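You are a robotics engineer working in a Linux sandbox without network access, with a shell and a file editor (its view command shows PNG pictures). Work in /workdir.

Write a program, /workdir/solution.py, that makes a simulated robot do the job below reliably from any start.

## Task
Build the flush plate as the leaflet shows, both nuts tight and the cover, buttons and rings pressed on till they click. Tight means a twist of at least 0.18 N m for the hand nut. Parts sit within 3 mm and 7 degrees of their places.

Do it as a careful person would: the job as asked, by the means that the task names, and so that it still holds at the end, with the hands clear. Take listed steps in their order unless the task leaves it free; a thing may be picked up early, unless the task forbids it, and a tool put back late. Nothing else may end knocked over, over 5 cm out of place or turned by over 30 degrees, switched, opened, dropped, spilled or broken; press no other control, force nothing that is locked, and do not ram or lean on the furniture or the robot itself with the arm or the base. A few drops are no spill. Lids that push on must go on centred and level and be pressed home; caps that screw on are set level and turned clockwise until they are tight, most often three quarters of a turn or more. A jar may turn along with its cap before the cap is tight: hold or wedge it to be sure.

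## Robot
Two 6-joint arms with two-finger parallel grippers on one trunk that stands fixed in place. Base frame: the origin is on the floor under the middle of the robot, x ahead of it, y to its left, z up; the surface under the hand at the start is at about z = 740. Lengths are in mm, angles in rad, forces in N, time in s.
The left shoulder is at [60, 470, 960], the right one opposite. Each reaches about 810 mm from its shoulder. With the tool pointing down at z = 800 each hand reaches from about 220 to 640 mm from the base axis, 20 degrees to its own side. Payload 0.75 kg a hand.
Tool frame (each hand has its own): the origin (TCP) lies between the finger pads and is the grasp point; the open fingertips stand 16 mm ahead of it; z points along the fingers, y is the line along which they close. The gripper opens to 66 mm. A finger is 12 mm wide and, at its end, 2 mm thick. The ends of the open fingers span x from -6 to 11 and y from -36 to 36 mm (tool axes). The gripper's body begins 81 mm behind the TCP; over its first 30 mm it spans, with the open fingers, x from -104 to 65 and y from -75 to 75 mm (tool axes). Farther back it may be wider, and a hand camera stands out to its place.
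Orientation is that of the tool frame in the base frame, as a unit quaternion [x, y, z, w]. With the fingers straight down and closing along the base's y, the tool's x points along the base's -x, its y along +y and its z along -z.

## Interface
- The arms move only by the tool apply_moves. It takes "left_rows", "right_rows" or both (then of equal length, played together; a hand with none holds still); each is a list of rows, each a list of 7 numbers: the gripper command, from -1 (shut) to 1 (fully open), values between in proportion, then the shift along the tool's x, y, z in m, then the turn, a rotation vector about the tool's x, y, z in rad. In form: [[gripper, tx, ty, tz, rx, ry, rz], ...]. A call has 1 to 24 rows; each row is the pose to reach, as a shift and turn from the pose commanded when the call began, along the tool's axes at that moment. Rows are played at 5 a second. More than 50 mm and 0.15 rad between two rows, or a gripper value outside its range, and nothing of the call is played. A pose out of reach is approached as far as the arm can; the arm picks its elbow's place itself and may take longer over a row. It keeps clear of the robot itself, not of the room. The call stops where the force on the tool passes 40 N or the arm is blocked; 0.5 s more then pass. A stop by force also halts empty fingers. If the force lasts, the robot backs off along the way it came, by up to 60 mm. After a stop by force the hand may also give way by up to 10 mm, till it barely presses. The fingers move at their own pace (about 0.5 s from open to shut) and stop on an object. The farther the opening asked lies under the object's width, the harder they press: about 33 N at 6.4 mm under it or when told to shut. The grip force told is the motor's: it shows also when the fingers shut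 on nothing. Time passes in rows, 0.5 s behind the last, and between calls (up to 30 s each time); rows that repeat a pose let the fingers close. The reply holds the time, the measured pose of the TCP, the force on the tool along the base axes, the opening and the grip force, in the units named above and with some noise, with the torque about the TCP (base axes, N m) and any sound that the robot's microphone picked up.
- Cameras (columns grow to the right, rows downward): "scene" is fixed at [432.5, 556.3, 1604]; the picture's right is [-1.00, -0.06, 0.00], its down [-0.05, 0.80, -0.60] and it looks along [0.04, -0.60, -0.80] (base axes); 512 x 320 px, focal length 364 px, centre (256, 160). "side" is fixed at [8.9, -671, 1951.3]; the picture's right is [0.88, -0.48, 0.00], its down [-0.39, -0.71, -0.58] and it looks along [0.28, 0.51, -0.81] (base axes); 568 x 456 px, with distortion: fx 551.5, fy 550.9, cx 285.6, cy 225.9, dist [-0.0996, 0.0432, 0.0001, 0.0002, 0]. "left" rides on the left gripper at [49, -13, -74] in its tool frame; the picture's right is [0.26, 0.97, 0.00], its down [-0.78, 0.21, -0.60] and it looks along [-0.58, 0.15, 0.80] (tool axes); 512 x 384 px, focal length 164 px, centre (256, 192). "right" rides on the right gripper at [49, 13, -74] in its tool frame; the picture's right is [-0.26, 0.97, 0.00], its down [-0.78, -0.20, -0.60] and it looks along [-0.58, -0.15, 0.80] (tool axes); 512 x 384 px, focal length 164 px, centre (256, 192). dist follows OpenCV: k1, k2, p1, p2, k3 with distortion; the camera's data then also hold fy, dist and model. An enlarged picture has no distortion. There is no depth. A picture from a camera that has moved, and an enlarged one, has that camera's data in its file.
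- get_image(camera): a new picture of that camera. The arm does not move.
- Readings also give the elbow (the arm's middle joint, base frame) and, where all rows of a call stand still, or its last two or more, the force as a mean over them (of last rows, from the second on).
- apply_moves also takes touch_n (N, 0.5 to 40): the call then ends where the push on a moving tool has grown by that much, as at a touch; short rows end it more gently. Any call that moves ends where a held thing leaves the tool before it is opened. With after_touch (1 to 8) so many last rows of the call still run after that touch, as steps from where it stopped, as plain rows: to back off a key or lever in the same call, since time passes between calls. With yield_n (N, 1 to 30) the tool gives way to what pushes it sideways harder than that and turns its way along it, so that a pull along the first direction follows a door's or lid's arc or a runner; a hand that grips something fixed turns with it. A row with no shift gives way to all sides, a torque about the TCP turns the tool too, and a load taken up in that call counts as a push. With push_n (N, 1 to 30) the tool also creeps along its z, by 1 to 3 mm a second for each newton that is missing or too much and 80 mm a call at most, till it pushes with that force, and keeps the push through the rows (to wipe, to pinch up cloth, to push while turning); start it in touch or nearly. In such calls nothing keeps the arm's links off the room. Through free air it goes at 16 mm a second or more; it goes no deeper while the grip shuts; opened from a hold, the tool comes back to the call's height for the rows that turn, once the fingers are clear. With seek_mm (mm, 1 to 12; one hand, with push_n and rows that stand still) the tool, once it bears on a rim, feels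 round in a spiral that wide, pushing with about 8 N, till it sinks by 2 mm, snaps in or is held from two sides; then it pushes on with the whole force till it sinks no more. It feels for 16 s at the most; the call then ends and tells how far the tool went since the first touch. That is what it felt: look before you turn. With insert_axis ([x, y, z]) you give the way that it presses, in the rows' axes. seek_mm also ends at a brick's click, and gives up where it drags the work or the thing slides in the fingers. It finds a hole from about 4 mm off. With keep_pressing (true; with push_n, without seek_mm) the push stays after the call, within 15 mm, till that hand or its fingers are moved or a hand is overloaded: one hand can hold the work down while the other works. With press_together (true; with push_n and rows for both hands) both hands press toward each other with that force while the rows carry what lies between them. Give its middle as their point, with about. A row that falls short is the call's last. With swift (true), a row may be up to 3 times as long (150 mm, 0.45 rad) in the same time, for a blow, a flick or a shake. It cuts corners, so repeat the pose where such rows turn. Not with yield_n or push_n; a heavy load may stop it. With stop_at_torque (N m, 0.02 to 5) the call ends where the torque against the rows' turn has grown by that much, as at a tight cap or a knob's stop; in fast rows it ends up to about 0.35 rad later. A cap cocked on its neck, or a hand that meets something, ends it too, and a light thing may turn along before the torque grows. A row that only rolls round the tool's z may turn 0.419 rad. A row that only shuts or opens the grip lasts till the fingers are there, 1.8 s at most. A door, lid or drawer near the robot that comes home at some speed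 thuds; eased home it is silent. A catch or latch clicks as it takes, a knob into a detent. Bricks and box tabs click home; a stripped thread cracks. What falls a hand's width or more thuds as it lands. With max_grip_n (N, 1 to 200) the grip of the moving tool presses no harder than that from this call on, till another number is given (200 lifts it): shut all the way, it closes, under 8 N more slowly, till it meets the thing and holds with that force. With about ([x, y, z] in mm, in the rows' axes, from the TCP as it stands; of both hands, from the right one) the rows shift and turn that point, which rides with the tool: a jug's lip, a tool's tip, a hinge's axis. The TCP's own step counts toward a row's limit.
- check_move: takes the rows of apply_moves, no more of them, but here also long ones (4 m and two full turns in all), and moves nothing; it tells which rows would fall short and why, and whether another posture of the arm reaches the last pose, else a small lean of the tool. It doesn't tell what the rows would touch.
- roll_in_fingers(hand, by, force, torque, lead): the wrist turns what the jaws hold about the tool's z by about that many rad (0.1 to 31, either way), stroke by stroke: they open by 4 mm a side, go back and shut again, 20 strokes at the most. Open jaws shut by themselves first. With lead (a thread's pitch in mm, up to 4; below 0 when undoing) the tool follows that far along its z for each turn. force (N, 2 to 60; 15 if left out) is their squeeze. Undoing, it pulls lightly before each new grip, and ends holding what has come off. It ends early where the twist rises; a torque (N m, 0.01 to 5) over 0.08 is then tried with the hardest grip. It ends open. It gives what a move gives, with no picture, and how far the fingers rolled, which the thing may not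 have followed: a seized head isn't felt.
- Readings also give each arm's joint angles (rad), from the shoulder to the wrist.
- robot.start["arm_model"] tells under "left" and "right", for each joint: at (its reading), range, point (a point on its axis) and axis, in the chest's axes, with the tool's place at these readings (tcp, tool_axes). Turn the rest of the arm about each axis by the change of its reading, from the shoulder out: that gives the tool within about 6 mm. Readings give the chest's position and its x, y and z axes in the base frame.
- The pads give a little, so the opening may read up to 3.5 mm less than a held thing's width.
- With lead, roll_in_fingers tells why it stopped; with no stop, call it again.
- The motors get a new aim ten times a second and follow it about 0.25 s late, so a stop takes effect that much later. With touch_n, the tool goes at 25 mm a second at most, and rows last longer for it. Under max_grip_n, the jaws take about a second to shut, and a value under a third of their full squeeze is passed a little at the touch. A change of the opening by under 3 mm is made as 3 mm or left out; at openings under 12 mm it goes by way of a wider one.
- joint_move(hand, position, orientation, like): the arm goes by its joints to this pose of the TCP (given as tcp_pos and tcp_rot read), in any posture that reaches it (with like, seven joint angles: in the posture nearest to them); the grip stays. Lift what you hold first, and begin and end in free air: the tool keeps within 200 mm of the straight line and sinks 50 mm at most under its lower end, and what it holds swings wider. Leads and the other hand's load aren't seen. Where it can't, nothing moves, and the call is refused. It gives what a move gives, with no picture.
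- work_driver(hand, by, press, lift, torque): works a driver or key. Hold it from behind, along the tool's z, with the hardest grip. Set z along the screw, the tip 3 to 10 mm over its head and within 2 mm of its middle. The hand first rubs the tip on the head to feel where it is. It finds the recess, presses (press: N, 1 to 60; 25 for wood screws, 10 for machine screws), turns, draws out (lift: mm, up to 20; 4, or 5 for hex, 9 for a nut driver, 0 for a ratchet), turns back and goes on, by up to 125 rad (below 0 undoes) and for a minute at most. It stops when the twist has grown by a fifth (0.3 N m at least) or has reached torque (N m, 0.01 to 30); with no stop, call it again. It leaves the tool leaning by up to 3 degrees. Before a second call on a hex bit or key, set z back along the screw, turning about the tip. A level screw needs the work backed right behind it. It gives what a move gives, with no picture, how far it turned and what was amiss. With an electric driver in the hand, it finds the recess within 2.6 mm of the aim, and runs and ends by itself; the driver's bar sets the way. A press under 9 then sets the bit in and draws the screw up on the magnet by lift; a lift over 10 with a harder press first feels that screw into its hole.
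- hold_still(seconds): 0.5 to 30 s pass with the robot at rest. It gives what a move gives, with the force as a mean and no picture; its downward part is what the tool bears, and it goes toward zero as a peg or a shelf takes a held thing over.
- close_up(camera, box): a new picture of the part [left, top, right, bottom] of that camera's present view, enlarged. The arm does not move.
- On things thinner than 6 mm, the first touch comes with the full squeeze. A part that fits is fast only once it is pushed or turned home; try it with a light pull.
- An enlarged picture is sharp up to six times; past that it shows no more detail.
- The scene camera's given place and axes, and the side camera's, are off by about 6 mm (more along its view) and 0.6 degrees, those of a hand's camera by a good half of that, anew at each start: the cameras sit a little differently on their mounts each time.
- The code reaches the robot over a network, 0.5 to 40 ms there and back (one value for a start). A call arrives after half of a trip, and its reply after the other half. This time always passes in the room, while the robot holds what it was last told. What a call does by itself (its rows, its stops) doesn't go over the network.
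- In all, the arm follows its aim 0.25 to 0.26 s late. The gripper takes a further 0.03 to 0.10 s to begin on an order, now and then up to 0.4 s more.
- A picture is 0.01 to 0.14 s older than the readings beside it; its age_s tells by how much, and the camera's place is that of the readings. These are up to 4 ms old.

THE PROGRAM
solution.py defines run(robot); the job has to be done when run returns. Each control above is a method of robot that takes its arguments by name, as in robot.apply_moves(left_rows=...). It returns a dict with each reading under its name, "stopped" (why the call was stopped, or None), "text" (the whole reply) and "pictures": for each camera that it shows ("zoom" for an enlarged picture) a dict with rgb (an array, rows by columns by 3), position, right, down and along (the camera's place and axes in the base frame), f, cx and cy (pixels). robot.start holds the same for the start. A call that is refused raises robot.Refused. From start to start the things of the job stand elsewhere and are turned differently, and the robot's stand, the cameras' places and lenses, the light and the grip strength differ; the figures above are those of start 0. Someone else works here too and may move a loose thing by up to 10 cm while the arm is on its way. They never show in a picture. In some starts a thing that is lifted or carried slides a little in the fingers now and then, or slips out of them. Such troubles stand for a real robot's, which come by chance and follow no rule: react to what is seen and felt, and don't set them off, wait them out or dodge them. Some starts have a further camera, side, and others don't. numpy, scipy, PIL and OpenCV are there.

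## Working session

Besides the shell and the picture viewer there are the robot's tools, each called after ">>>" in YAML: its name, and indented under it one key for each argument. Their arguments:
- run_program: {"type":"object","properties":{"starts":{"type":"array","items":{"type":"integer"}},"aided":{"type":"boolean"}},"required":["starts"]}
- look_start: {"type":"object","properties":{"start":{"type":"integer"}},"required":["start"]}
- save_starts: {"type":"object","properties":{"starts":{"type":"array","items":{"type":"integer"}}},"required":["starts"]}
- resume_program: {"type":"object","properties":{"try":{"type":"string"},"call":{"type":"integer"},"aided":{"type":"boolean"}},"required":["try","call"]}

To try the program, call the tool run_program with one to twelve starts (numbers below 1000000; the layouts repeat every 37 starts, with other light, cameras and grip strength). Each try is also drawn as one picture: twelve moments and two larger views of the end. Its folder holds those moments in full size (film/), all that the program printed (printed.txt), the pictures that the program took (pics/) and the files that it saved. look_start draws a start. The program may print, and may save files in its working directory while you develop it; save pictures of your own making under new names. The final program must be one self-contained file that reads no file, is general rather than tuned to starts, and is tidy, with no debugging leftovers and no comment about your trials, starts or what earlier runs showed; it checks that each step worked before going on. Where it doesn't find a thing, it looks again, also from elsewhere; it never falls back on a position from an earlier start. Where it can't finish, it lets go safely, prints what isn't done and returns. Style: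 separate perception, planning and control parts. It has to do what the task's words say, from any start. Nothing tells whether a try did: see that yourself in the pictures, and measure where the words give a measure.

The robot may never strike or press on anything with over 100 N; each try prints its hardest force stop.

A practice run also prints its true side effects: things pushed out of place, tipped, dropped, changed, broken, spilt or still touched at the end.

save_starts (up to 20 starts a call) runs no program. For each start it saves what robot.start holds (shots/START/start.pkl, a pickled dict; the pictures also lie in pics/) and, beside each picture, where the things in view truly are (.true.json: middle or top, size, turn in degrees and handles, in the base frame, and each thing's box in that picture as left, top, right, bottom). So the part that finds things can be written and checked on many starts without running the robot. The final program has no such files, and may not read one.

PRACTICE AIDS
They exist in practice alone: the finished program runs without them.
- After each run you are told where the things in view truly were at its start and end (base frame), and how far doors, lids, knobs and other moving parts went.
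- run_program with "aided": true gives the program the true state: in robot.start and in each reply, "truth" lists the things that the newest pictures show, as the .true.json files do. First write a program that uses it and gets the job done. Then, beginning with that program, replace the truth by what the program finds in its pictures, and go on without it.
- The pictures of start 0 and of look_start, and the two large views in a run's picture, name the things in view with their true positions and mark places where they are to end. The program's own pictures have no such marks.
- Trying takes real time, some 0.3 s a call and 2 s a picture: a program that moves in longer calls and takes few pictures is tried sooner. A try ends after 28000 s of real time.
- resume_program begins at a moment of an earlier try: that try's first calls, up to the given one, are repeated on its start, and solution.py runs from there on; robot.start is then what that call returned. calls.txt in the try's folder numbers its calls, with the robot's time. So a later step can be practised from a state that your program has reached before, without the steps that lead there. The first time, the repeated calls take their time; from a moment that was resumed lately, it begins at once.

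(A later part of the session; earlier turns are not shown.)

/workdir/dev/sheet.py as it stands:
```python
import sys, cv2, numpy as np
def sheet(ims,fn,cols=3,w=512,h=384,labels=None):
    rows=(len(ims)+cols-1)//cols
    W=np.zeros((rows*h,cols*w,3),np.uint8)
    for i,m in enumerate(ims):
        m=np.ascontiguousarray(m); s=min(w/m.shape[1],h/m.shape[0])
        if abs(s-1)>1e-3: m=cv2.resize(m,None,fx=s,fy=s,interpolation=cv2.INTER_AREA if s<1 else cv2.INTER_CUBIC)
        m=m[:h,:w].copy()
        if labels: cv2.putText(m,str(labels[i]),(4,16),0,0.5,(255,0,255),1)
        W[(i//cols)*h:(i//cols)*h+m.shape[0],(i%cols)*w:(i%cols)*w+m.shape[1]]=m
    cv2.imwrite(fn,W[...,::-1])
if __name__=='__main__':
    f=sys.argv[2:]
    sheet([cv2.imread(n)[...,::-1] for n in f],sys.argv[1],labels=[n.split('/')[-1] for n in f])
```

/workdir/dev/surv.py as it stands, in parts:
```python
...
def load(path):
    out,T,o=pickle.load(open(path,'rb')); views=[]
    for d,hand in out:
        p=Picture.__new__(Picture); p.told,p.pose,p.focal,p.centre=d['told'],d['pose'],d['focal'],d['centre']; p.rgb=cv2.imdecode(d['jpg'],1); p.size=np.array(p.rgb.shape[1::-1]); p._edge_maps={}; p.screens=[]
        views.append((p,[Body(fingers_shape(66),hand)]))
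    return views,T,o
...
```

```bash
cd /workdir; sed -n '/FIT cover/,/FIT large flush/p' runs/041_start51/o.txt | grep -v "rub\|locate" | cut -c1-150 | head -64
```

```text
[581] FIT cover plate cpu 79 05:40:14 clock None
[581] TAKE cover plate right tilt 30 w 36 cost 3.1 from [  24.07 -234.23    0.06] to [ 0.  0. 12.]
[586]   part cover plate [ 0.53 -0.87  0.98  1.54 -0.49  8.2 ] share 0.81 n 283 [  24.61 -235.07    1.04]
     truth cover plate [  25. -237.   18.] yaw -90.0 tilt 0 [ 0. 37.]
[588]     up 1 h 4.3 [  0.58  -0.25   0.   -10.27  -9.8    0.28]
[592]     low 4 h -0.5 [ 0.1   1.07  0.   -0.25 -7.46 -0.68] Fz 3.9
[596]   held [ -0.01  -0.06  -0.23 -19.28  -7.28 -33.5 ] share 0.77 n 187 at [  15.39 -233.04   20.04] axis [14.44 -5.47] gap 35.0
[599]   held [ 0.12 -0.1   0.18 -1.68  0.22 -2.97] share 0.69 n 189 at [-4.1  -2.67 63.85] axis [19.69 -0.84] gap 35.0
[601]     up 1 h 9.7 [ 0.76 -1.81  0.    4.52 -3.93 -7.39]
[604]   held [ 0.    0.03 -0.05 -0.27 -1.68 -0.44] share 0.74 n 189 at [-0.12  2.9  49.12] axis [-9.27 -0.68] gap 35.0
[605]     up 1 h 5.9 [ 0.4  -0.08  0.   10.3   1.08 -1.06]
[607]     low 2 h 27.8 [-0.13 -0.85  0.   12.14  4.71 -7.79] Fz 5.9
[613]   held [  0.07   0.02  -0.04   8.57 -13.09   1.06] share 0.75 n 188 at [-1.5  -1.07 36.53] axis [-1.27 20.32] gap 34.8
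[615]     up 1 h 5.8 [ 0.74 -0.46  0.    8.41 -4.19  2.39]
[618]   held [-0.01 -0.   -0.03  1.69 -0.41  0.3 ] share 0.71 n 187 at [ 0.14  1.32 46.62] axis [-2.41  4.62] gap 34.8
[619]     up 1 h 7.0 [ 0.16  0.27  0.    9.61 -4.16  4.79]
[624]     low 5 h 28.8 [-2.37 -0.04  0.    0.84  3.97  2.65] Fz 9.3
[626]     low 1 h 27.5 [  0.43   1.18   0.    14.6   -4.4  -14.67] Fz 10.6
[631]   held [ 0.08 -0.01 -0.09  2.11 -9.75  4.8 ] share 0.73 n 188 at [-0.49 -0.7  36.65] axis [-0.12 20.79] gap 34.8
[633]     up 1 h 7.3 [ 0.22  0.5   0.    6.02 -5.44  5.98]
[636]   held [-0.02 -0.01  0.02 -0.08 -1.68 -0.71] share 0.70 n 187 at [ 1.07  0.6  48.23] axis [-4.98 -1.17] gap 34.8
[636]     up 0 h 7.3 [ 0.15  0.57  0.    5.91 -2.47  5.3 ]
[640]     low 4 h 28.6 [-0.7  -0.08  0.    0.23  2.35 -1.55] Fz 8.1
[642]     low 1 h 27.1 [  0.71   0.38   0.    14.76  -6.03 -14.82] Fz 11.4
[647]   held [  0.1    0.02  -0.09   7.07 -12.96   5.48] share 0.73 n 188 at [-1.35 -0.82 35.93] axis [-1.28 28.26] gap 34.8
[650]     up 2 h 10.4 [ 0.03 -0.43  0.    4.31 -4.89 -4.52]
[653]   held [ 0.    0.    0.    0.48 -0.81 -0.25] share 0.71 n 188 at [ 1.6   2.14 51.12] axis [-7.67 -5.14] gap 34.8
[654]     up 1 h 9.0 [-0.43 -0.47  0.    3.73  0.33 -5.66]
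[656]     low 2 h 28.7 [-1.01 -0.59  0.   -0.43  0.18  1.7 ] Fz 5.6
[658]     low 1 h 27.4 [  1.17   0.42   0.    14.1   -3.04 -15.25] Fz 9.8
[663]   held [  0.07  -0.01  -0.08   4.53 -11.59   6.36] share 0.72 n 188 at [-1.77 -0.78 37.44] axis [-0.71 11.13] gap 34.8
[665]     up 1 h 10.2 [  0.75   0.39   0.    12.82 -10.62   4.74]
[668]   held [-0.01 -0.02  0.02 -0.21 -2.25 -0.55] share 0.72 n 188 at [ 0.76  1.5  51.08] axis [-2.75  2.58] gap 34.8
[673]     up 5 h 5.7 [-1.13  1.31  0.    2.65 -6.55  5.27]
[676]     low 3 h 28.8 [-1.23 -0.04  0.   -0.48  3.6  -1.03] Fz 5.9
[678]     low 1 h 27.1 [  0.63   1.13   0.    15.    -2.2  -14.26] Fz 11.3
[683]   held [ 0.06  0.07 -0.12  3.95 -8.37  4.21] share 0.75 n 186 at [-0.46 -0.67 37.19] axis [-0.54 13.7 ] gap 34.6
Trying again: the cover plate does not go in.
[687]   held [ 0.09 -0.09  0.03 -0.23 -4.48  0.27] share 0.75 n 186 at [ -56.03 -190.52   45.12] axis [9.86 0.25] gap 34.6
[689]     up 1 h 3.3 [ 0.78 -0.53  0.   -2.04 -6.5   3.09]
[692]     low 3 h 0.4 [-0.37 -0.04  0.    0.26  0.28  5.18] Fz 1.4
[697]   part cover plate [  0.92  -5.67   3.54  -0.26  -0.53 -13.03] share 0.46 n 302 [ -54.63 -197.43    3.54]
     truth cover plate [ -53. -190.   18.] yaw 180.0 tilt 0 [ 0. 37.]
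[697] TAKE cover plate right tilt 30 w 36 cost 3.8 from [ -54.63 -197.43    3.54] to [ 0.  0. 12.]
[700]   part cover plate [ 0.23  0.78  0.54 -0.25  0.47 -4.93] share 0.48 n 264 [ -54.42 -196.65    4.09]
     truth cover plate [ -53. -190.   18.] yaw 180.0 tilt 0 [ 0. 37.]
[702]     up 1 h 2.7 [-0.13 -1.37  0.    1.38 -8.85  0.35]
[705]     low 3 h 0.3 [ 0.49 -0.71  0.    0.68 -1.67  4.07] Fz 2.5
[709]   held [  0.39  -0.01  -0.39 -12.09 -44.89 -14.1 ] share 0.70 n 185 at [ -53.72 -194.95   25.3 ] axis [11.43 43.62] gap 34.4
[712]   held [ 0.06 -0.01  0.05 -2.    0.89 -1.57] share 0.71 n 186 at [-3.32 -3.33 59.7 ] axis [25.48 13.97] gap 34.4
[716]     up 3 h 4.5 [ 0.49 -0.68  0.    8.64 -6.42 -1.35]
[719]   held [-0.    0.04 -0.01  0.2   0.18  0.02] share 0.76 n 186 at [ 0.16  1.5  45.69] axis [1.76 4.23] gap 34.4
[724]     up 5 h 7.9 [-0.86  0.79  0.    7.3  -8.53  4.1 ]
[727]     low 3 h 28.8 [-2.86 -1.73  0.    0.07  9.66  4.01] Fz 8.5
[733]   held [-0.   -0.01 -0.08  6.02 -8.3   1.46] share 0.76 n 185 at [-1.65  0.11 36.76] axis [-0.38 18.53] gap 34.4
[735]     up 1 h 6.5 [ 0.22 -0.03  0.    6.39 -6.1  -0.79]
[738]   held [-0.   -0.    0.    0.72 -0.46 -0.15] share 0.74 n 185 at [ 0.76  0.93 47.22] axis [-0.6   0.37] gap 34.4
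[738]     up 0 h 6.3 [ 0.3   0.1   0.    6.55 -5.8  -0.88]
[742]     low 4 h 29.1 [-2.28 -1.21  0.   -0.44  2.55  4.57] Fz 5.9
[745]     low 1 h 27.4 [  1.13   0.77   0.    13.58  -4.13 -15.81] Fz 11.0
[749]   held [-0.01  0.03 -0.12  2.52 -7.33 -0.1 ] share 0.74 n 186 at [-1.33 -0.42 36.69] axis [-1.27 19.55] gap 34.4
[751]     up 1 h 6.5 [  0.82   0.21   0.     7.71 -14.92   4.13]
[754]   held [ 0.   -0.02  0.03 -0.18 -0.26 -0.11] share 0.73 n 186 at [ 0.06  1.13 47.42] axis [7.49 1.03] gap 34.4
[759]     up 5 h 11.1 [-0.88  1.45  0.    2.35  4.38  1.25]
```

```bash
cd /workdir/dev; PYTHONPATH=$PYTHONPATH:. python - <<'E'
from harness import *
first,calls=pickle.load(open('/workdir/runs/041_start51/log.pkl','rb'))
for n in (596,599,604,605,607,610,613,618,624,631,636,640,647,733,738,742,749):
    T=calls[n][2].get('truth') or []
    print(n,calls[n][0],[(t['name'][:5],t['centre'],t['yaw'],t['tilt']) for t in T if t['name'] in('cover plate','back plate','cross brace')])
E
cd ..; sed -n '/FIT cover/,/FIT large flush/p' runs/041_start51/o.txt | grep -v "rub" | cut -c1-150 | grep "TAKE\|Trying"; sed -n '/FIT cover/,/PRESS/p' runs/041_start51/o.txt | tail -22 | cut -c1-150; ls runs/041_start51/v06[0-3]*
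```

```text
596 close_up [('cross', [572.0, 11.0, 762.0], -90.0, 0), ('cover', [589.0, -220.0, 788.0], -88.0, 1)]
599 close_up [('cross', [572.0, 11.0, 762.0], -90.0, 0), ('cover', [569.0, 12.0, 832.0], -90.0, 1), ('back ', [572.0, 12.0, 769.0], -90.0, 0)]
604 close_up [('cross', [572.0, 11.0, 762.0], -90.0, 0), ('cover', [574.0, 18.0, 819.0], -89.0, 0), ('back ', [572.0, 12.0, 769.0], -90.0, 0)]
605 apply_moves [('cross', [572.0, 11.0, 762.0], -90.0, 0), ('cover', [574.0, 17.0, 816.0], -90.0, 0), ('back ', [572.0, 12.0, 769.0], -90.0, 0)]
607 apply_moves [('cross', [573.0, 11.0, 762.0], -90.0, 0), ('cover', [574.0, 16.0, 807.0], -89.0, 1), ('back ', [572.0, 12.0, 769.0], -90.0, 0)]
610 apply_moves [('cross', [572.0, 11.0, 762.0], -90.0, 0), ('cover', [572.0, 15.0, 807.0], -89.0, 1), ('back ', [572.0, 11.0, 769.0], -90.0, 0)]
613 close_up [('cross', [572.0, 11.0, 762.0], -90.0, 0), ('cover', [572.0, 15.0, 806.0], -89.0, 1), ('back ', [572.0, 11.0, 769.0], -90.0, 0)]
618 close_up [('cross', [572.0, 11.0, 762.0], -90.0, 0), ('cover', [574.0, 17.0, 816.0], -90.0, 0), ('back ', [572.0, 11.0, 769.0], -90.0, 0)]
624 apply_moves [('cross', [572.0, 11.0, 762.0], -90.0, 0), ('cover', [576.0, 16.0, 808.0], -90.0, 0), ('back ', [572.0, 11.0, 769.0], -90.0, 0)]
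631 close_up [('cross', [572.0, 11.0, 762.0], -90.0, 0), ('cover', [573.0, 15.0, 807.0], -89.0, 1), ('back ', [572.0, 11.0, 769.0], -90.0, 0)]
636 close_up [('cross', [572.0, 11.0, 762.0], -90.0, 0), ('cover', [575.0, 16.0, 818.0], -90.0, 0), ('back ', [572.0, 11.0, 769.0], -90.0, 0)]
640 apply_moves [('cross', [572.0, 11.0, 762.0], -90.0, 0), ('cover', [574.0, 16.0, 808.0], -90.0, 0), ('back ', [572.0, 11.0, 769.0], -90.0, 0)]
647 close_up [('cross', [572.0, 11.0, 762.0], -90.0, 0), ('cover', [573.0, 15.0, 806.0], -89.0, 2), ('back ', [572.0, 11.0, 769.0], -90.0, 0)]
733 close_up [('cross', [572.0, 11.0, 762.0], -90.0, 0), ('cover', [572.0, 16.0, 807.0], -89.0, 1), ('back ', [572.0, 11.0, 769.0], -90.0, 0)]
738 close_up [('cross', [572.0, 11.0, 762.0], -90.0, 0), ('cover', [575.0, 17.0, 817.0], -90.0, 0), ('back ', [572.0, 11.0, 769.0], -90.0, 0)]
742 apply_moves [('cross', [572.0, 11.0, 762.0], -90.0, 0), ('cover', [576.0, 17.0, 809.0], -90.0, 0), ('back ', [572.0, 11.0, 769.0], -90.0, 0)]
749 close_up [('cross', [572.0, 11.0, 762.0], -90.0, 0), ('cover', [573.0, 16.0, 807.0], -89.0, 1), ('back ', [572.0, 11.0, 769.0], -90.0, 0)]
[581] TAKE cover plate right tilt 30 w 36 cost 3.1 from [  24.07 -234.23    0.06] to [ 0.  0. 12.]
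Trying again: the cover plate does not go in.
[697] TAKE cover plate right tilt 30 w 36 cost 3.8 from [ -54.63 -197.43    3.54] to [ 0.  0. 12.]
Trying again: the cover plate does not go in.
[815] TAKE cover plate right tilt 30 w 36 cost 3.8 from [ -56.28 -191.29    3.47] to [ 0.  0. 12.]
Trying again: the cover plate does not go in.
[928] TAKE cover plate right tilt 30 w 36 cost 3.8 from [ -56.97 -192.2     3.32] to [ 0.  0. 12.]
        rub 1.5 h -0.6 Fz 8.1
        rub 2.2 h -0.5 Fz 6.5
        rub 3.0 h -0.4 Fz 5.8
[997]   held [ 0.06  0.07 -0.12  2.81 -8.65  0.89] share 0.75 n 189 at [ 0.4   0.11 36.42] axis [0.15 7.65] gap 34.6
[999]     up 1 h 9.2 [ 0.71 -0.04  0.    9.8  -3.4  -0.7 ]
[1002]   held [ 0.01 -0.01  0.03 -0.04 -0.31 -0.17] share 0.74 n 189 at [ 0.59  1.45 50.3 ] axis [-6.63 -0.21] gap 34.6
[1003]     up 1 h 9.5 [ 0.79 -0.04  0.   10.59 -4.77 -2.69]
[1006]     low 3 h 26.8 [-0.48 -2.27  0.    2.53 -0.01 -5.76] Fz 6.1
        rub 1.5 h 0.3 Fz 6.3
        rub 2.2 h 0.3 Fz 7.4
        rub 3.0 h 0.4 Fz 6.5
      locate right [ -0.23 -11.58  -3.33   4.1   -6.06  22.09] share 0.64 n 244
[1012]   held [ 0.03  0.01 -0.09  3.65 -7.85  5.46] share 0.75 n 189 at [ 0.3  10.56 39.69] axis [4.25 3.44] gap 34.6
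[1017]     up 4 h 10.2 [-0.15  0.78  0.    8.62  0.54 -4.15]
[1020]   held [ 0.02 -0.02  0.02 -0.75 -0.87 -0.4 ] share 0.75 n 189 at [ 1.31  0.97 51.2 ] axis [-9.48 -0.97] gap 34.6
[1021]     up 1 h 7.6 [-0.32 -0.17  0.   12.91 -4.65  0.39]
[1027]     low 6 h 0.8 [ -1.38  -0.47   0.   -15.22   0.68  16.56] Fz 4.4
      locate right [  1.43   3.24   0.13  -7.29   7.39 -19.03] share 0.57 n 249
[1030]   held [ 0.01  0.01 -0.15 -2.5  -1.75 -0.17] share 0.77 n 188 at [-0.61 -0.37 11.92] axis [ -5.2  -23.58] gap 34.6
[1034]   part cover plate [ -0.12   0.17  -1.42 -22.29   8.1   -8.22] share 0.82 n 291 [-0.88 -0.61 10.49]
     truth cover plate [ 0. -5. 29.] yaw -90.0 tilt 0 [10. 47.]
[1034] PRESS cover plate
runs/041_start51/v0604_held.jpg
runs/041_start51/v0613_held.jpg
runs/041_start51/v0618_held.jpg
runs/041_start51/v0631_held.jpg
runs/041_start51/v0636_held.jpg
```

```bash
cd /workdir; ls; wc -l src/*.py dev/job.py
```

```text
dev
pics
runs
shots
solution.py
src
start0
   107 src/a_math.py
   412 src/b_model.py
    67 src/c_kin.py
   320 src/d_see.py
   160 src/d_tell.py
   271 src/e_plan.py
   190 src/f_arm.py
   433 src/h_job.py
   131 dev/job.py
  2091 total
```

```bash
cd /workdir; cat src/h_job.py
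```

```text
# What each arm's camera looks at to survey the work place: x, y, its distance and the tool's lean.
VIEWS = ([(-100, 70, 300, 0.0), (-60, 20, 230, 0.3), (20, 230, 250, 0.25), (-120, 290, 280, 0.0)],
         [(-100, -70, 300, 0.0), (-60, -20, 230, 0.3), (-20, -220, 250, 0.25), (-120, -340, 280, 0.0)])
TWISTS = {False: 0.28, True: 0.21}  # N m at which a nut is left: as a rule, and where the pads slip before that
NUT_SQUEEZE = 31.0  # at which the pads slip round a nut before its thread can suffer
NUT_OPENING = 2 * NUT.radius + 15


class Builder:
    """The skills that build the flush plate."""

    def __init__(self, robot):
        self.robot, self.scene = robot, Scene()
        self.arms = [Arm(robot, side) for side in ('left', 'right')]

    # ----- Moving about and looking -----

    def travel(self, arm, goal):
        for other in self.arms:
            if other is not arm:
                self.park(other)
        arm.parked = False
        self.move(arm, goal)

    def park(self, arm):
        if not arm.parked:
            self.move(arm, parking_pose(arm))
            arm.parked = True

    def move(self, arm, goal):
        points = tool_points(max(arm.gap, arm.opening))
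        if arm.load:
            points = np.vstack([points, arm.load.corners(arm.hold)])
        if not arm.follow(route(arm.calibration, arm.pose, goal, points, self.scene.obstacles()), rest=1):
            raise Trouble('the %s arm did not get through: %s' % (arm.side, arm.stopped))

    def look(self, arm, *details, close=False):
        """Takes a picture and enlargements round sets of points, and places the camera by them."""
        pictures = [arm.snap()] + [arm.snap(points) for points in details]
        self.scene.locate(arm, pictures, close)
        return [self.scene.prepare(arm, picture) for picture in pictures]

    def see_part(self, arm, part, shift=(3, 3, 0.7), tilt=0.002, close=False):
        """Measures where a part lies, and loses it if it is not about where it was believed to be."""
        pictures = self.look(arm, part.corners(), close=close)
        match = self.scene.match_part(pictures[1:], part, shift, tilt)
        if match.share < 0.42:
            part.lose()
            raise Trouble('the %s is not where it was expected' % part.name)
        part.pose = match.moved(part.pose)
        return pictures

    def see_load(self, arm, slide, target=None, nearer=0.0):
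        """Measures how the load lies in the fingers, and where the assembly is below it. The load
        may be known to be nearer to the camera than it looks."""
        self.check_load(arm)
        details = [arm.load.corners(arm.pose @ arm.hold)]
        if target is not None:
            details.append(box_points(target[:3, 3] - (60, 60, 0), target[:3, 3] + (60, 60, 5), 200))
        pictures = self.look(arm, *details, close=target is not None and arm.load.kind is not COVER)
        seen = self.scene.match_load(arm, pictures[1:2], slide).moved(arm.pose @ arm.hold)
        arm.hold = inv(arm.pose) @ shifted(seen, nearer * unit(pictures[1].pose[:3, 3] - seen[:3, 3]))

    @staticmethod
    def check_load(arm):
        if arm.gap < 4:
            raise Trouble('the %s slipped out of the fingers' % arm.load.name)

    # ----- Finding the parts -----

    def get_bearings(self):
        """Finds the board roughly in the scene camera, and each hand camera's mount by its fingers."""
        start = self.robot.start['pictures']
        place = board_places([(Picture(start['scene']), 2.0)], self.scene.fixed, 749)[0][0]
        for arm in self.arms:
            picture = Picture(start[arm.side])
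            picture.pose = arm.told_mount
            match = Match([picture], [Body(fingers_shape(arm.gap))], spread(3, 0.007), arm.told_mount[:3, 3])
            arm.calibration = Calibration(arm.link, place, inv(match.moved(np.eye(4))) @ arm.told_mount,
                                          match.cov_after + spread(0.1, 0.001))
        self.arms[1].parked = True

    def survey(self, aside):
        pictures = []
        for arm, views in sorted(zip(self.arms, VIEWS), key=lambda pair: pair[0].parked):
            for x, y, distance, lean in views:
                arm.opening = arm.OPEN
                self.travel(arm, view_pose(arm, (x, y, 0), self.scene.obstacles(), distance, lean, aside))
                picture = arm.mosaic()
                self.scene.locate(arm, [picture])
                pictures += [self.scene.prepare(arm, picture)] if arm.calibration.sights else []
        return pictures

    def look_closer(self, spot, size):
        """Enlarged pictures of a spot from three sides."""
        arm = min(self.arms, key=lambda arm: norm(put(arm.calibration.base, arm.link.shoulder) - spot))
        pictures = []
        for aside, lean in ((-0.7, 0.3), (0, -0.1), (0.7, 0.3)):
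            arm.opening = arm.OPEN
            self.travel(arm, view_pose(arm, spot, self.scene.obstacles(), 130 + size, lean, aside))
            pictures += self.look(arm, box_points(spot - size, spot + size, 999))[1:]
        return pictures

    def seek(self, part, pictures, thorough):
        """Looks for a part in pictures, and more closely where it is in doubt or may have toppled."""
        kind, search = part.kind, self.scene.search
        found = search(pictures, kind)
        if found and found[0][0] > SURE and part.last_seen is None:
            part.pose = found[0][1]
            return
        if not thorough:
            return
        spots = [] if part.last_seen is None else [np.r_[part.last_seen[:2, 3], 20]]
        if not found or found[0][0] < SURE:
            found += search(pictures, kind, toppled=True)
        for evidence, pose in sorted(found, key=lambda one: -one[0]):
            if evidence > 0.6 * DOUBTFUL and all(norm(put(pose, kind.middle) - spot) > 25 for spot in spots):
                spots.append(put(pose, kind.middle))
        for spot in spots[:4]:
            closer, region = self.look_closer(spot, kind.radius + 35), spot[:2] + np.array([[-30], [30]])
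            found = sum((search(closer, kind, toppled, region, heaped=True) for toppled in (False, True)), [])
            found += [self.scene.evidence(closer, kind, pose, self.scene.things())
                      for pose in (part.last_seen, part.at(part.rest)) if pose is not None]
            evidence, pose = max(found, key=lambda one: one[0] or 0)
            if (evidence or 0) > SURE:
                part.pose, part.last_seen = pose, None
                return

    def take_stock(self, wanted):
        """Surveys the work place, from other sides again if need be, until a part is found."""
        for aside in (0, 0.5, -0.5):
            pictures = self.survey(aside)
            self.scene.review(pictures)
            for thorough in (False, True):
                for part in sorted(self.scene.parts, key=lambda part: -part.kind.radius):
                    if part.pose is None and pictures:
                        self.seek(part, pictures, thorough)
            if wanted.pose is not None:
                return
        raise Lost('the %s is nowhere to be seen' % wanted.name)

    # ----- Fine moves -----

    def line_up(self, arm, goal, point, hover, tolerance=0.8):
        """Brings a point of the tool over its goal."""
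        for k in range(5):
            height, error = arm.miss(goal, point)
            if norm(error[:2]) < tolerance and abs(error[5]) < tolerance * 0.01 and 0 < height < hover + 5:
                break
            drop = 0 if 2 < height < hover + 3 else height - hover
            arm.trim(goal, point, drop, gain=0.6 if k else 0.9)

    def lower(self, arm, goal, point, straight=0.0, limit=6.0):
        """Goes down to a goal, the last part of the way straight, unless the tool bears on
        something before. Gives the height that is left."""
        aim = min(straight, arm.miss(goal, point)[0])
        for k in range(20):
            height = arm.miss(goal, point)[0]
            if height < 1.3 or (k and arm.force[2] > limit):
                break
            drop = np.clip(0.7 * height, min(height - 0.3, 2), max(5, 0.7 * (height - straight)))
            onward = max(0, aim - height + drop) if height < straight - 0.5 else 0
            arm.trim(raised(goal, aim), point, drop, 0.6, onward)
            aim -= onward
        return arm.miss(goal, point)[0]

    def sink(self, arm, goal, point, depth):
        """Lowers the load by a depth to its goal, and feels round for the way in where it catches."""
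        height = self.lower(arm, goal, point, depth, limit=5)
        for width in (1.5, 2.2, 3.0):
            if height < 1.5:
                break
            arm.rub(raised(goal, height), point, width)
            if arm.miss(goal, point)[0] < height - 1:
                height = self.lower(arm, goal, point, depth)
        arm.ease()

    # ----- Taking and setting down -----

    def take(self, part, move):
        arm, grip, kind = move.arm, move.grip, part.kind
        tool_in_part, toppled = inv(part.pose) @ move.take, tilt_of(part.pose) > 0.05
        clear = part.corners()[:, 2].max() - put(move.take, tool_points(grip.opening))[:, 2].min()
        arm.opening = grip.opening
        self.travel(arm, raised(move.take, clear + 22))
        pictures = self.see_part(arm, part, *((2, 0.05) if toppled else ()))
        self.scene.review(pictures[:1], 200)
        tool = part.pose @ tool_in_part
        arm.go(raised(tool, clear + 7), pace=6)
        self.line_up(arm, raised(tool, clear), PINCH, 4, 1.5)
        if self.lower(arm, tool, PINCH, clear) > 4:
            arm.go(raised(arm.pose, 25), pace=8)
            raise Trouble('the fingers do not get round the ' + part.name)
        arm.set_gap(0, max_grip_n=200)
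        arm.load, arm.hold, part.pose = part, squeezed(kind, inv(arm.pose) @ part.pose, tool_in_part), None
        if abs(arm.gap - grip.width + 1) > 4:
            self.release(arm)
            raise Trouble('the fingers got no proper hold of the ' + part.name)
        arm.go(raised(arm.pose, 25), pace=8)
        self.see_load(arm, 1.5)

    def choose_target(self, arm, place):
        """The place, turned as suits the arm and raised as far as the fingertips need."""
        for height in (0, 1.5, 3, 5, 8):
            tools = spun(arm.load.kind, raised(place, height), inv(arm.hold))
            tool = best_tool(arm.calibration, tools, arm.gap + 8, self.scene.obstacles())[1]
            if tool is not None:
                return tool @ arm.hold
        raise Trouble('the place for the %s is out of reach as it is held' % arm.load.name)

    @staticmethod
    def tool_for(arm, target, height):
        """The tool's pose that has the load at a height over a target."""
        rotation = target[:3, :3]
        if arm.load.kind.round:
            now = arm.pose @ arm.hold
            rotation = turn(turn_between(now[:3, 2], target[:3, 2])) @ now[:3, :3]
        return frame((*target[:2, 3], height), rotation) @ inv(arm.hold)

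    def insert(self, arm):
        """Puts the load on what takes it."""
        part = arm.load
        target = self.choose_target(arm, part.at(part.rest))
        depth, nearer = part.entry - target[2, 3], 0.0
        over = raised(target, depth) @ inv(arm.hold)
        self.travel(arm, raised(over, 29))
        self.see_load(arm, 0.7)
        arm.go(self.tool_for(arm, target, part.entry + 14), pace=6)
        for attempt in range(5):
            self.line_up(arm, self.tool_for(arm, target, part.entry), arm.hold[:3, 3], 8, 2)
            self.see_load(arm, 0.7, part.at(part.entry), nearer)
            goal, point = self.tool_for(arm, target, part.entry), arm.hold[:3, 3]
            self.line_up(arm, goal, point, 5)
            self.sink(arm, raised(goal, -depth), point, depth)
            self.see_load(arm, 1.5, nearer=nearer)
            reached = arm.pose @ arm.hold
            if part.lines_up(reached, target[2, 3] + 2.5 + attempt / 2, 0.05 + 0.02 * attempt):
                self.release(arm)
                part.pose = part.at(part.rest) if part.kind.round else part.pose
                self.see_part(arm, part, (2, 2, 3), 0.04)
                return
            if part.kind is SPRING and abs(part.entry - reached[2, 3]) < 6:
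                # Coils show their distance poorly; standing on the rod, the spring's height tells it.
                nearer += np.clip(2 * (part.entry - reached[2, 3]), -2.5, 2.5)
            arm.go(raised(goal, 6), pace=5)
        raise Trouble('the %s does not go in' % part.name)

    def set_down(self, arm, place):
        """Sets the load on a free place."""
        part, target = arm.load, self.choose_target(arm, place)
        self.travel(arm, raised(target, 45) @ inv(arm.hold))
        self.see_load(arm, 0.7)
        goal, point = self.tool_for(arm, target, target[2, 3]), arm.hold[:3, 3]
        arm.go(raised(goal, 20), pace=6)
        self.line_up(arm, raised(goal, 12), point, 4, 1.5)
        self.lower(arm, raised(goal, -0.5), point, 12, limit=5)
        self.check_load(arm)
        arm.ease()
        self.release(arm)
        if tilt_of(place) > 0.05:
            part.lose()
        else:
            part.pose = level(*part.pose[:2, 3], place[2, 3], yaw_of(part.pose))
            self.see_part(arm, part)

    def release(self, arm):
        part = arm.load
        arm.load, part.pose = None, arm.pose @ arm.hold
        arm.set_gap(arm.gap + 10)
        arm.go(raised(arm.pose, 40), pace=8)

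    def bring(self, part):
        """Puts a part in its place, or on the way there where no arm can do it in one move."""
        twins = [twin for twin in self.scene.lying if twin.kind is part.kind and not twin.seated]
        target = part.at(part.rest + 2)
        for planner in (plan_direct, plan_relay, plan_righting):
            moves = [(planner(self.arms, part.kind, source, target, self.scene.obstacles(twin)), twin)
                     for twin in twins for source in part.kind.readings(twin.pose)]
            move, twin = min(moves, key=lambda pair: pair[0].cost if pair[0] else np.inf)
            if move:
                break
        else:
            part.lose()
            raise Trouble('no hand can take the %s as it seems to lie' % part.name)
        twin.pose, part.pose = part.pose, move.source
        self.take(part, move)
        if planner is plan_direct:
            self.insert(move.arm)
        else:
            self.set_down(move.arm, move.place)

    # ----- Fastening -----

    def stroke(self, arm, tools, back, twist):
        """Turns a nut along tool poses, from where the hand stands, and goes back along others."""
        start = tools[0]
        offset = (put(arm.pose, PINCH) - put(start, PINCH)).clip(-3, 3)
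        onto = inv(start) @ shifted(start, offset - start[:3, 1] * (offset @ start[:3, 1]))
        arm.follow([arm.calibration.joints(tool @ onto) for tool in tools[1:]], rest=2, opening=0, push=3,
                   max_grip_n=NUT_SQUEEZE, stop_at_torque=twist)
        if abs(arm.gap - 2 * NUT.radius) > 2.5:
            arm.opening = arm.gap + 6
            arm.go(raised(arm.pose, 30), pace=6)
            raise Trouble('the fingers came off the nut')
        tight = 'torque' in (arm.stopped or '')
        reached = np.argmax([tool[:3, 1] @ arm.pose[:3, 1] for tool in tools])
        arm.follow([arm.calibration.joints(tool) for tool in back[reached::-1]], rest=1, opening=NUT_OPENING)
        return reached * STROKE_STEP, tight

    def tighten(self, nut):
        """Runs a nut down its stud, stroke by stroke, until it twice stands the twist."""
        _, tools, arm = min(((*plan_strokes(arm, nut.seat, self.scene.obstacles(nut)), arm) for arm in self.arms),
                            key=lambda plan: plan[0])
        if tools is None:
            raise Lost('no hand can turn the ' + nut.name)
        height, arm.opening, nut.tries = nut.proud, NUT_OPENING, nut.tries + 1
        self.travel(arm, raised(tools[0], height + 34))
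        self.look(arm, nut.corners(), close=True)
        arm.go(raised(tools[0], height + 20), pace=6)
        self.line_up(arm, raised(tools[0], height + 12), PINCH, 4, 1.5)
        self.lower(arm, raised(tools[0], height + 1), PINCH, 11)
        turned, looked, idle, lift, stood, first = 0.0, 0.0, 0.0, 0.0, 0, height
        while stood < 2:
            start = raised(tools[0], height)
            lift -= 0.4 * arm.miss(start, PINCH)[0]
            angle, tight = self.stroke(arm, [raised(tool, height) for tool in tools],
                                       [raised(tool, height + lift) for tool in tools], TWISTS[idle > 10 or nut.tries > 1])
            turned, height = turned + max(angle, 0.3), max(0, height - angle / (2 * np.pi))
            if tight or not angle or turned > looked + 2.8:
                self.see_part(arm, nut, (0.5, 0.5, 1), close=True)
                looked, height = turned, max(0, nut.proud)
            stood, idle = (stood + 1) * (tight and height < 1), (idle + angle) * (height < 1)
            if turned > 2 * np.pi * (first - height + 4):
                raise Trouble('the %s does not get tight' % nut.name)
        arm.go(raised(arm.pose, 30), pace=6)

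    @property
    def clicked(self):
        return any(arm.clicked for arm in self.arms)

    def press(self, part):
        """Presses a part with the fingertips, harder and harder, until it clicks.

        A part that stands several such presses without a sound counts as home if it looks so."""
        kind = part.kind
        gap = 2 * kind.radius - 8 if kind in (LARGE_RING, SMALL_RING) else 0
        arm, tool = plan_press(self.arms, np.r_[part.pose[:2, 3], part.pose[2, 3] + kind.height], gap,
                               self.scene.obstacles())
        if arm is None:
            raise Lost('no hand can press the ' + part.name)
        arm.opening = gap
        self.travel(arm, raised(tool, 28))
        self.look(arm, part.corners(), close=True)
        arm.go(raised(tool, 12), pace=6)
        self.line_up(arm, raised(tool, 2), TIP, 4, 1.2)
        posture, part.tries = arm.calibration.joints(tool), part.tries + 1
        for force in range(4, 36, 4):
            if not arm.bear([posture] * 3, [force - 2, force, force], TIP) or self.clicked:
                break
        arm.bear([posture] * 3, [force / 2, 0, 0], TIP)
        arm.opening = max(gap, 44)
        arm.go(raised(arm.pose, 35), pace=8)
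        self.see_part(arm, part, (1, 1, 1.5), 0.02)
        if not (part.in_place and (self.clicked or part.tries >= 3 and part.proud < 0.5)):
            raise Trouble('the %s did not click home' % part.name)

    # ----- The job -----

    def fit(self, part):
        """Brings a part to its place and fastens it, and starts over from how things lie after a trouble."""
        for arm in self.arms:
            arm.clicked = False
        for attempt in range(10):
            try:
                self.empty_hands()
                if part.pose is None:
                    self.take_stock(part)
                if not part.in_place:
                    self.bring(part)
                if part.in_place:
                    if part.kind is NUT:
                        self.tighten(part)
                    elif part.rest > part.seat[2, 3]:
                        self.press(part)
                    part.pose, part.seated = part.seat, True
                    return
            except Trouble as trouble:
                print('Trying again: %s.' % trouble)
        raise Lost('the %s could not be fitted' % part.name)

    def empty_hands(self):
        """Sets down what a hand still holds, and notes what it has dropped."""
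        for arm in self.arms:
            if arm.load and arm.gap < 4:
                arm.load.last_seen, arm.load = arm.pose @ arm.hold, None
            elif arm.load:
                self.set_down(arm, plan_rest(arm, self.scene.obstacles()))

    def inspect(self, parts):
        """Looks over fitted parts from three sides, and loses those that do not show in their places."""
        pictures = self.look_closer(Z * 25, 65)
        for part in parts:
            evidence = self.scene.evidence(pictures, part.kind, part.pose, self.scene.things(part))[0]
            if evidence is not None and evidence < DOUBTFUL:
                part.lose()

    def fit_all(self, parts):
        for part in parts:
            if not part.seated:
                self.fit(part)

    def build(self):
        self.get_bearings()
        inner = self.scene.parts[:[part.kind for part in self.scene.parts].index(COVER)]
        try:
            self.fit_all(inner)
            self.inspect(inner)
            self.fit_all(self.scene.parts)
            print('The flush plate is built.')
        except Lost as reason:
            print('Not done: %s. Still to fit: %s.'
                  % (reason, ', '.join(part.name for part in self.scene.parts if not part.seated)))
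        for step in [self.empty_hands] * 2 + [partial(self.park, arm) for arm in self.arms] * 2:
            try:
                step()
            except Trouble as trouble:
                print('While clearing up: %s.' % trouble)


def run(robot):
    Builder(robot).build()
```

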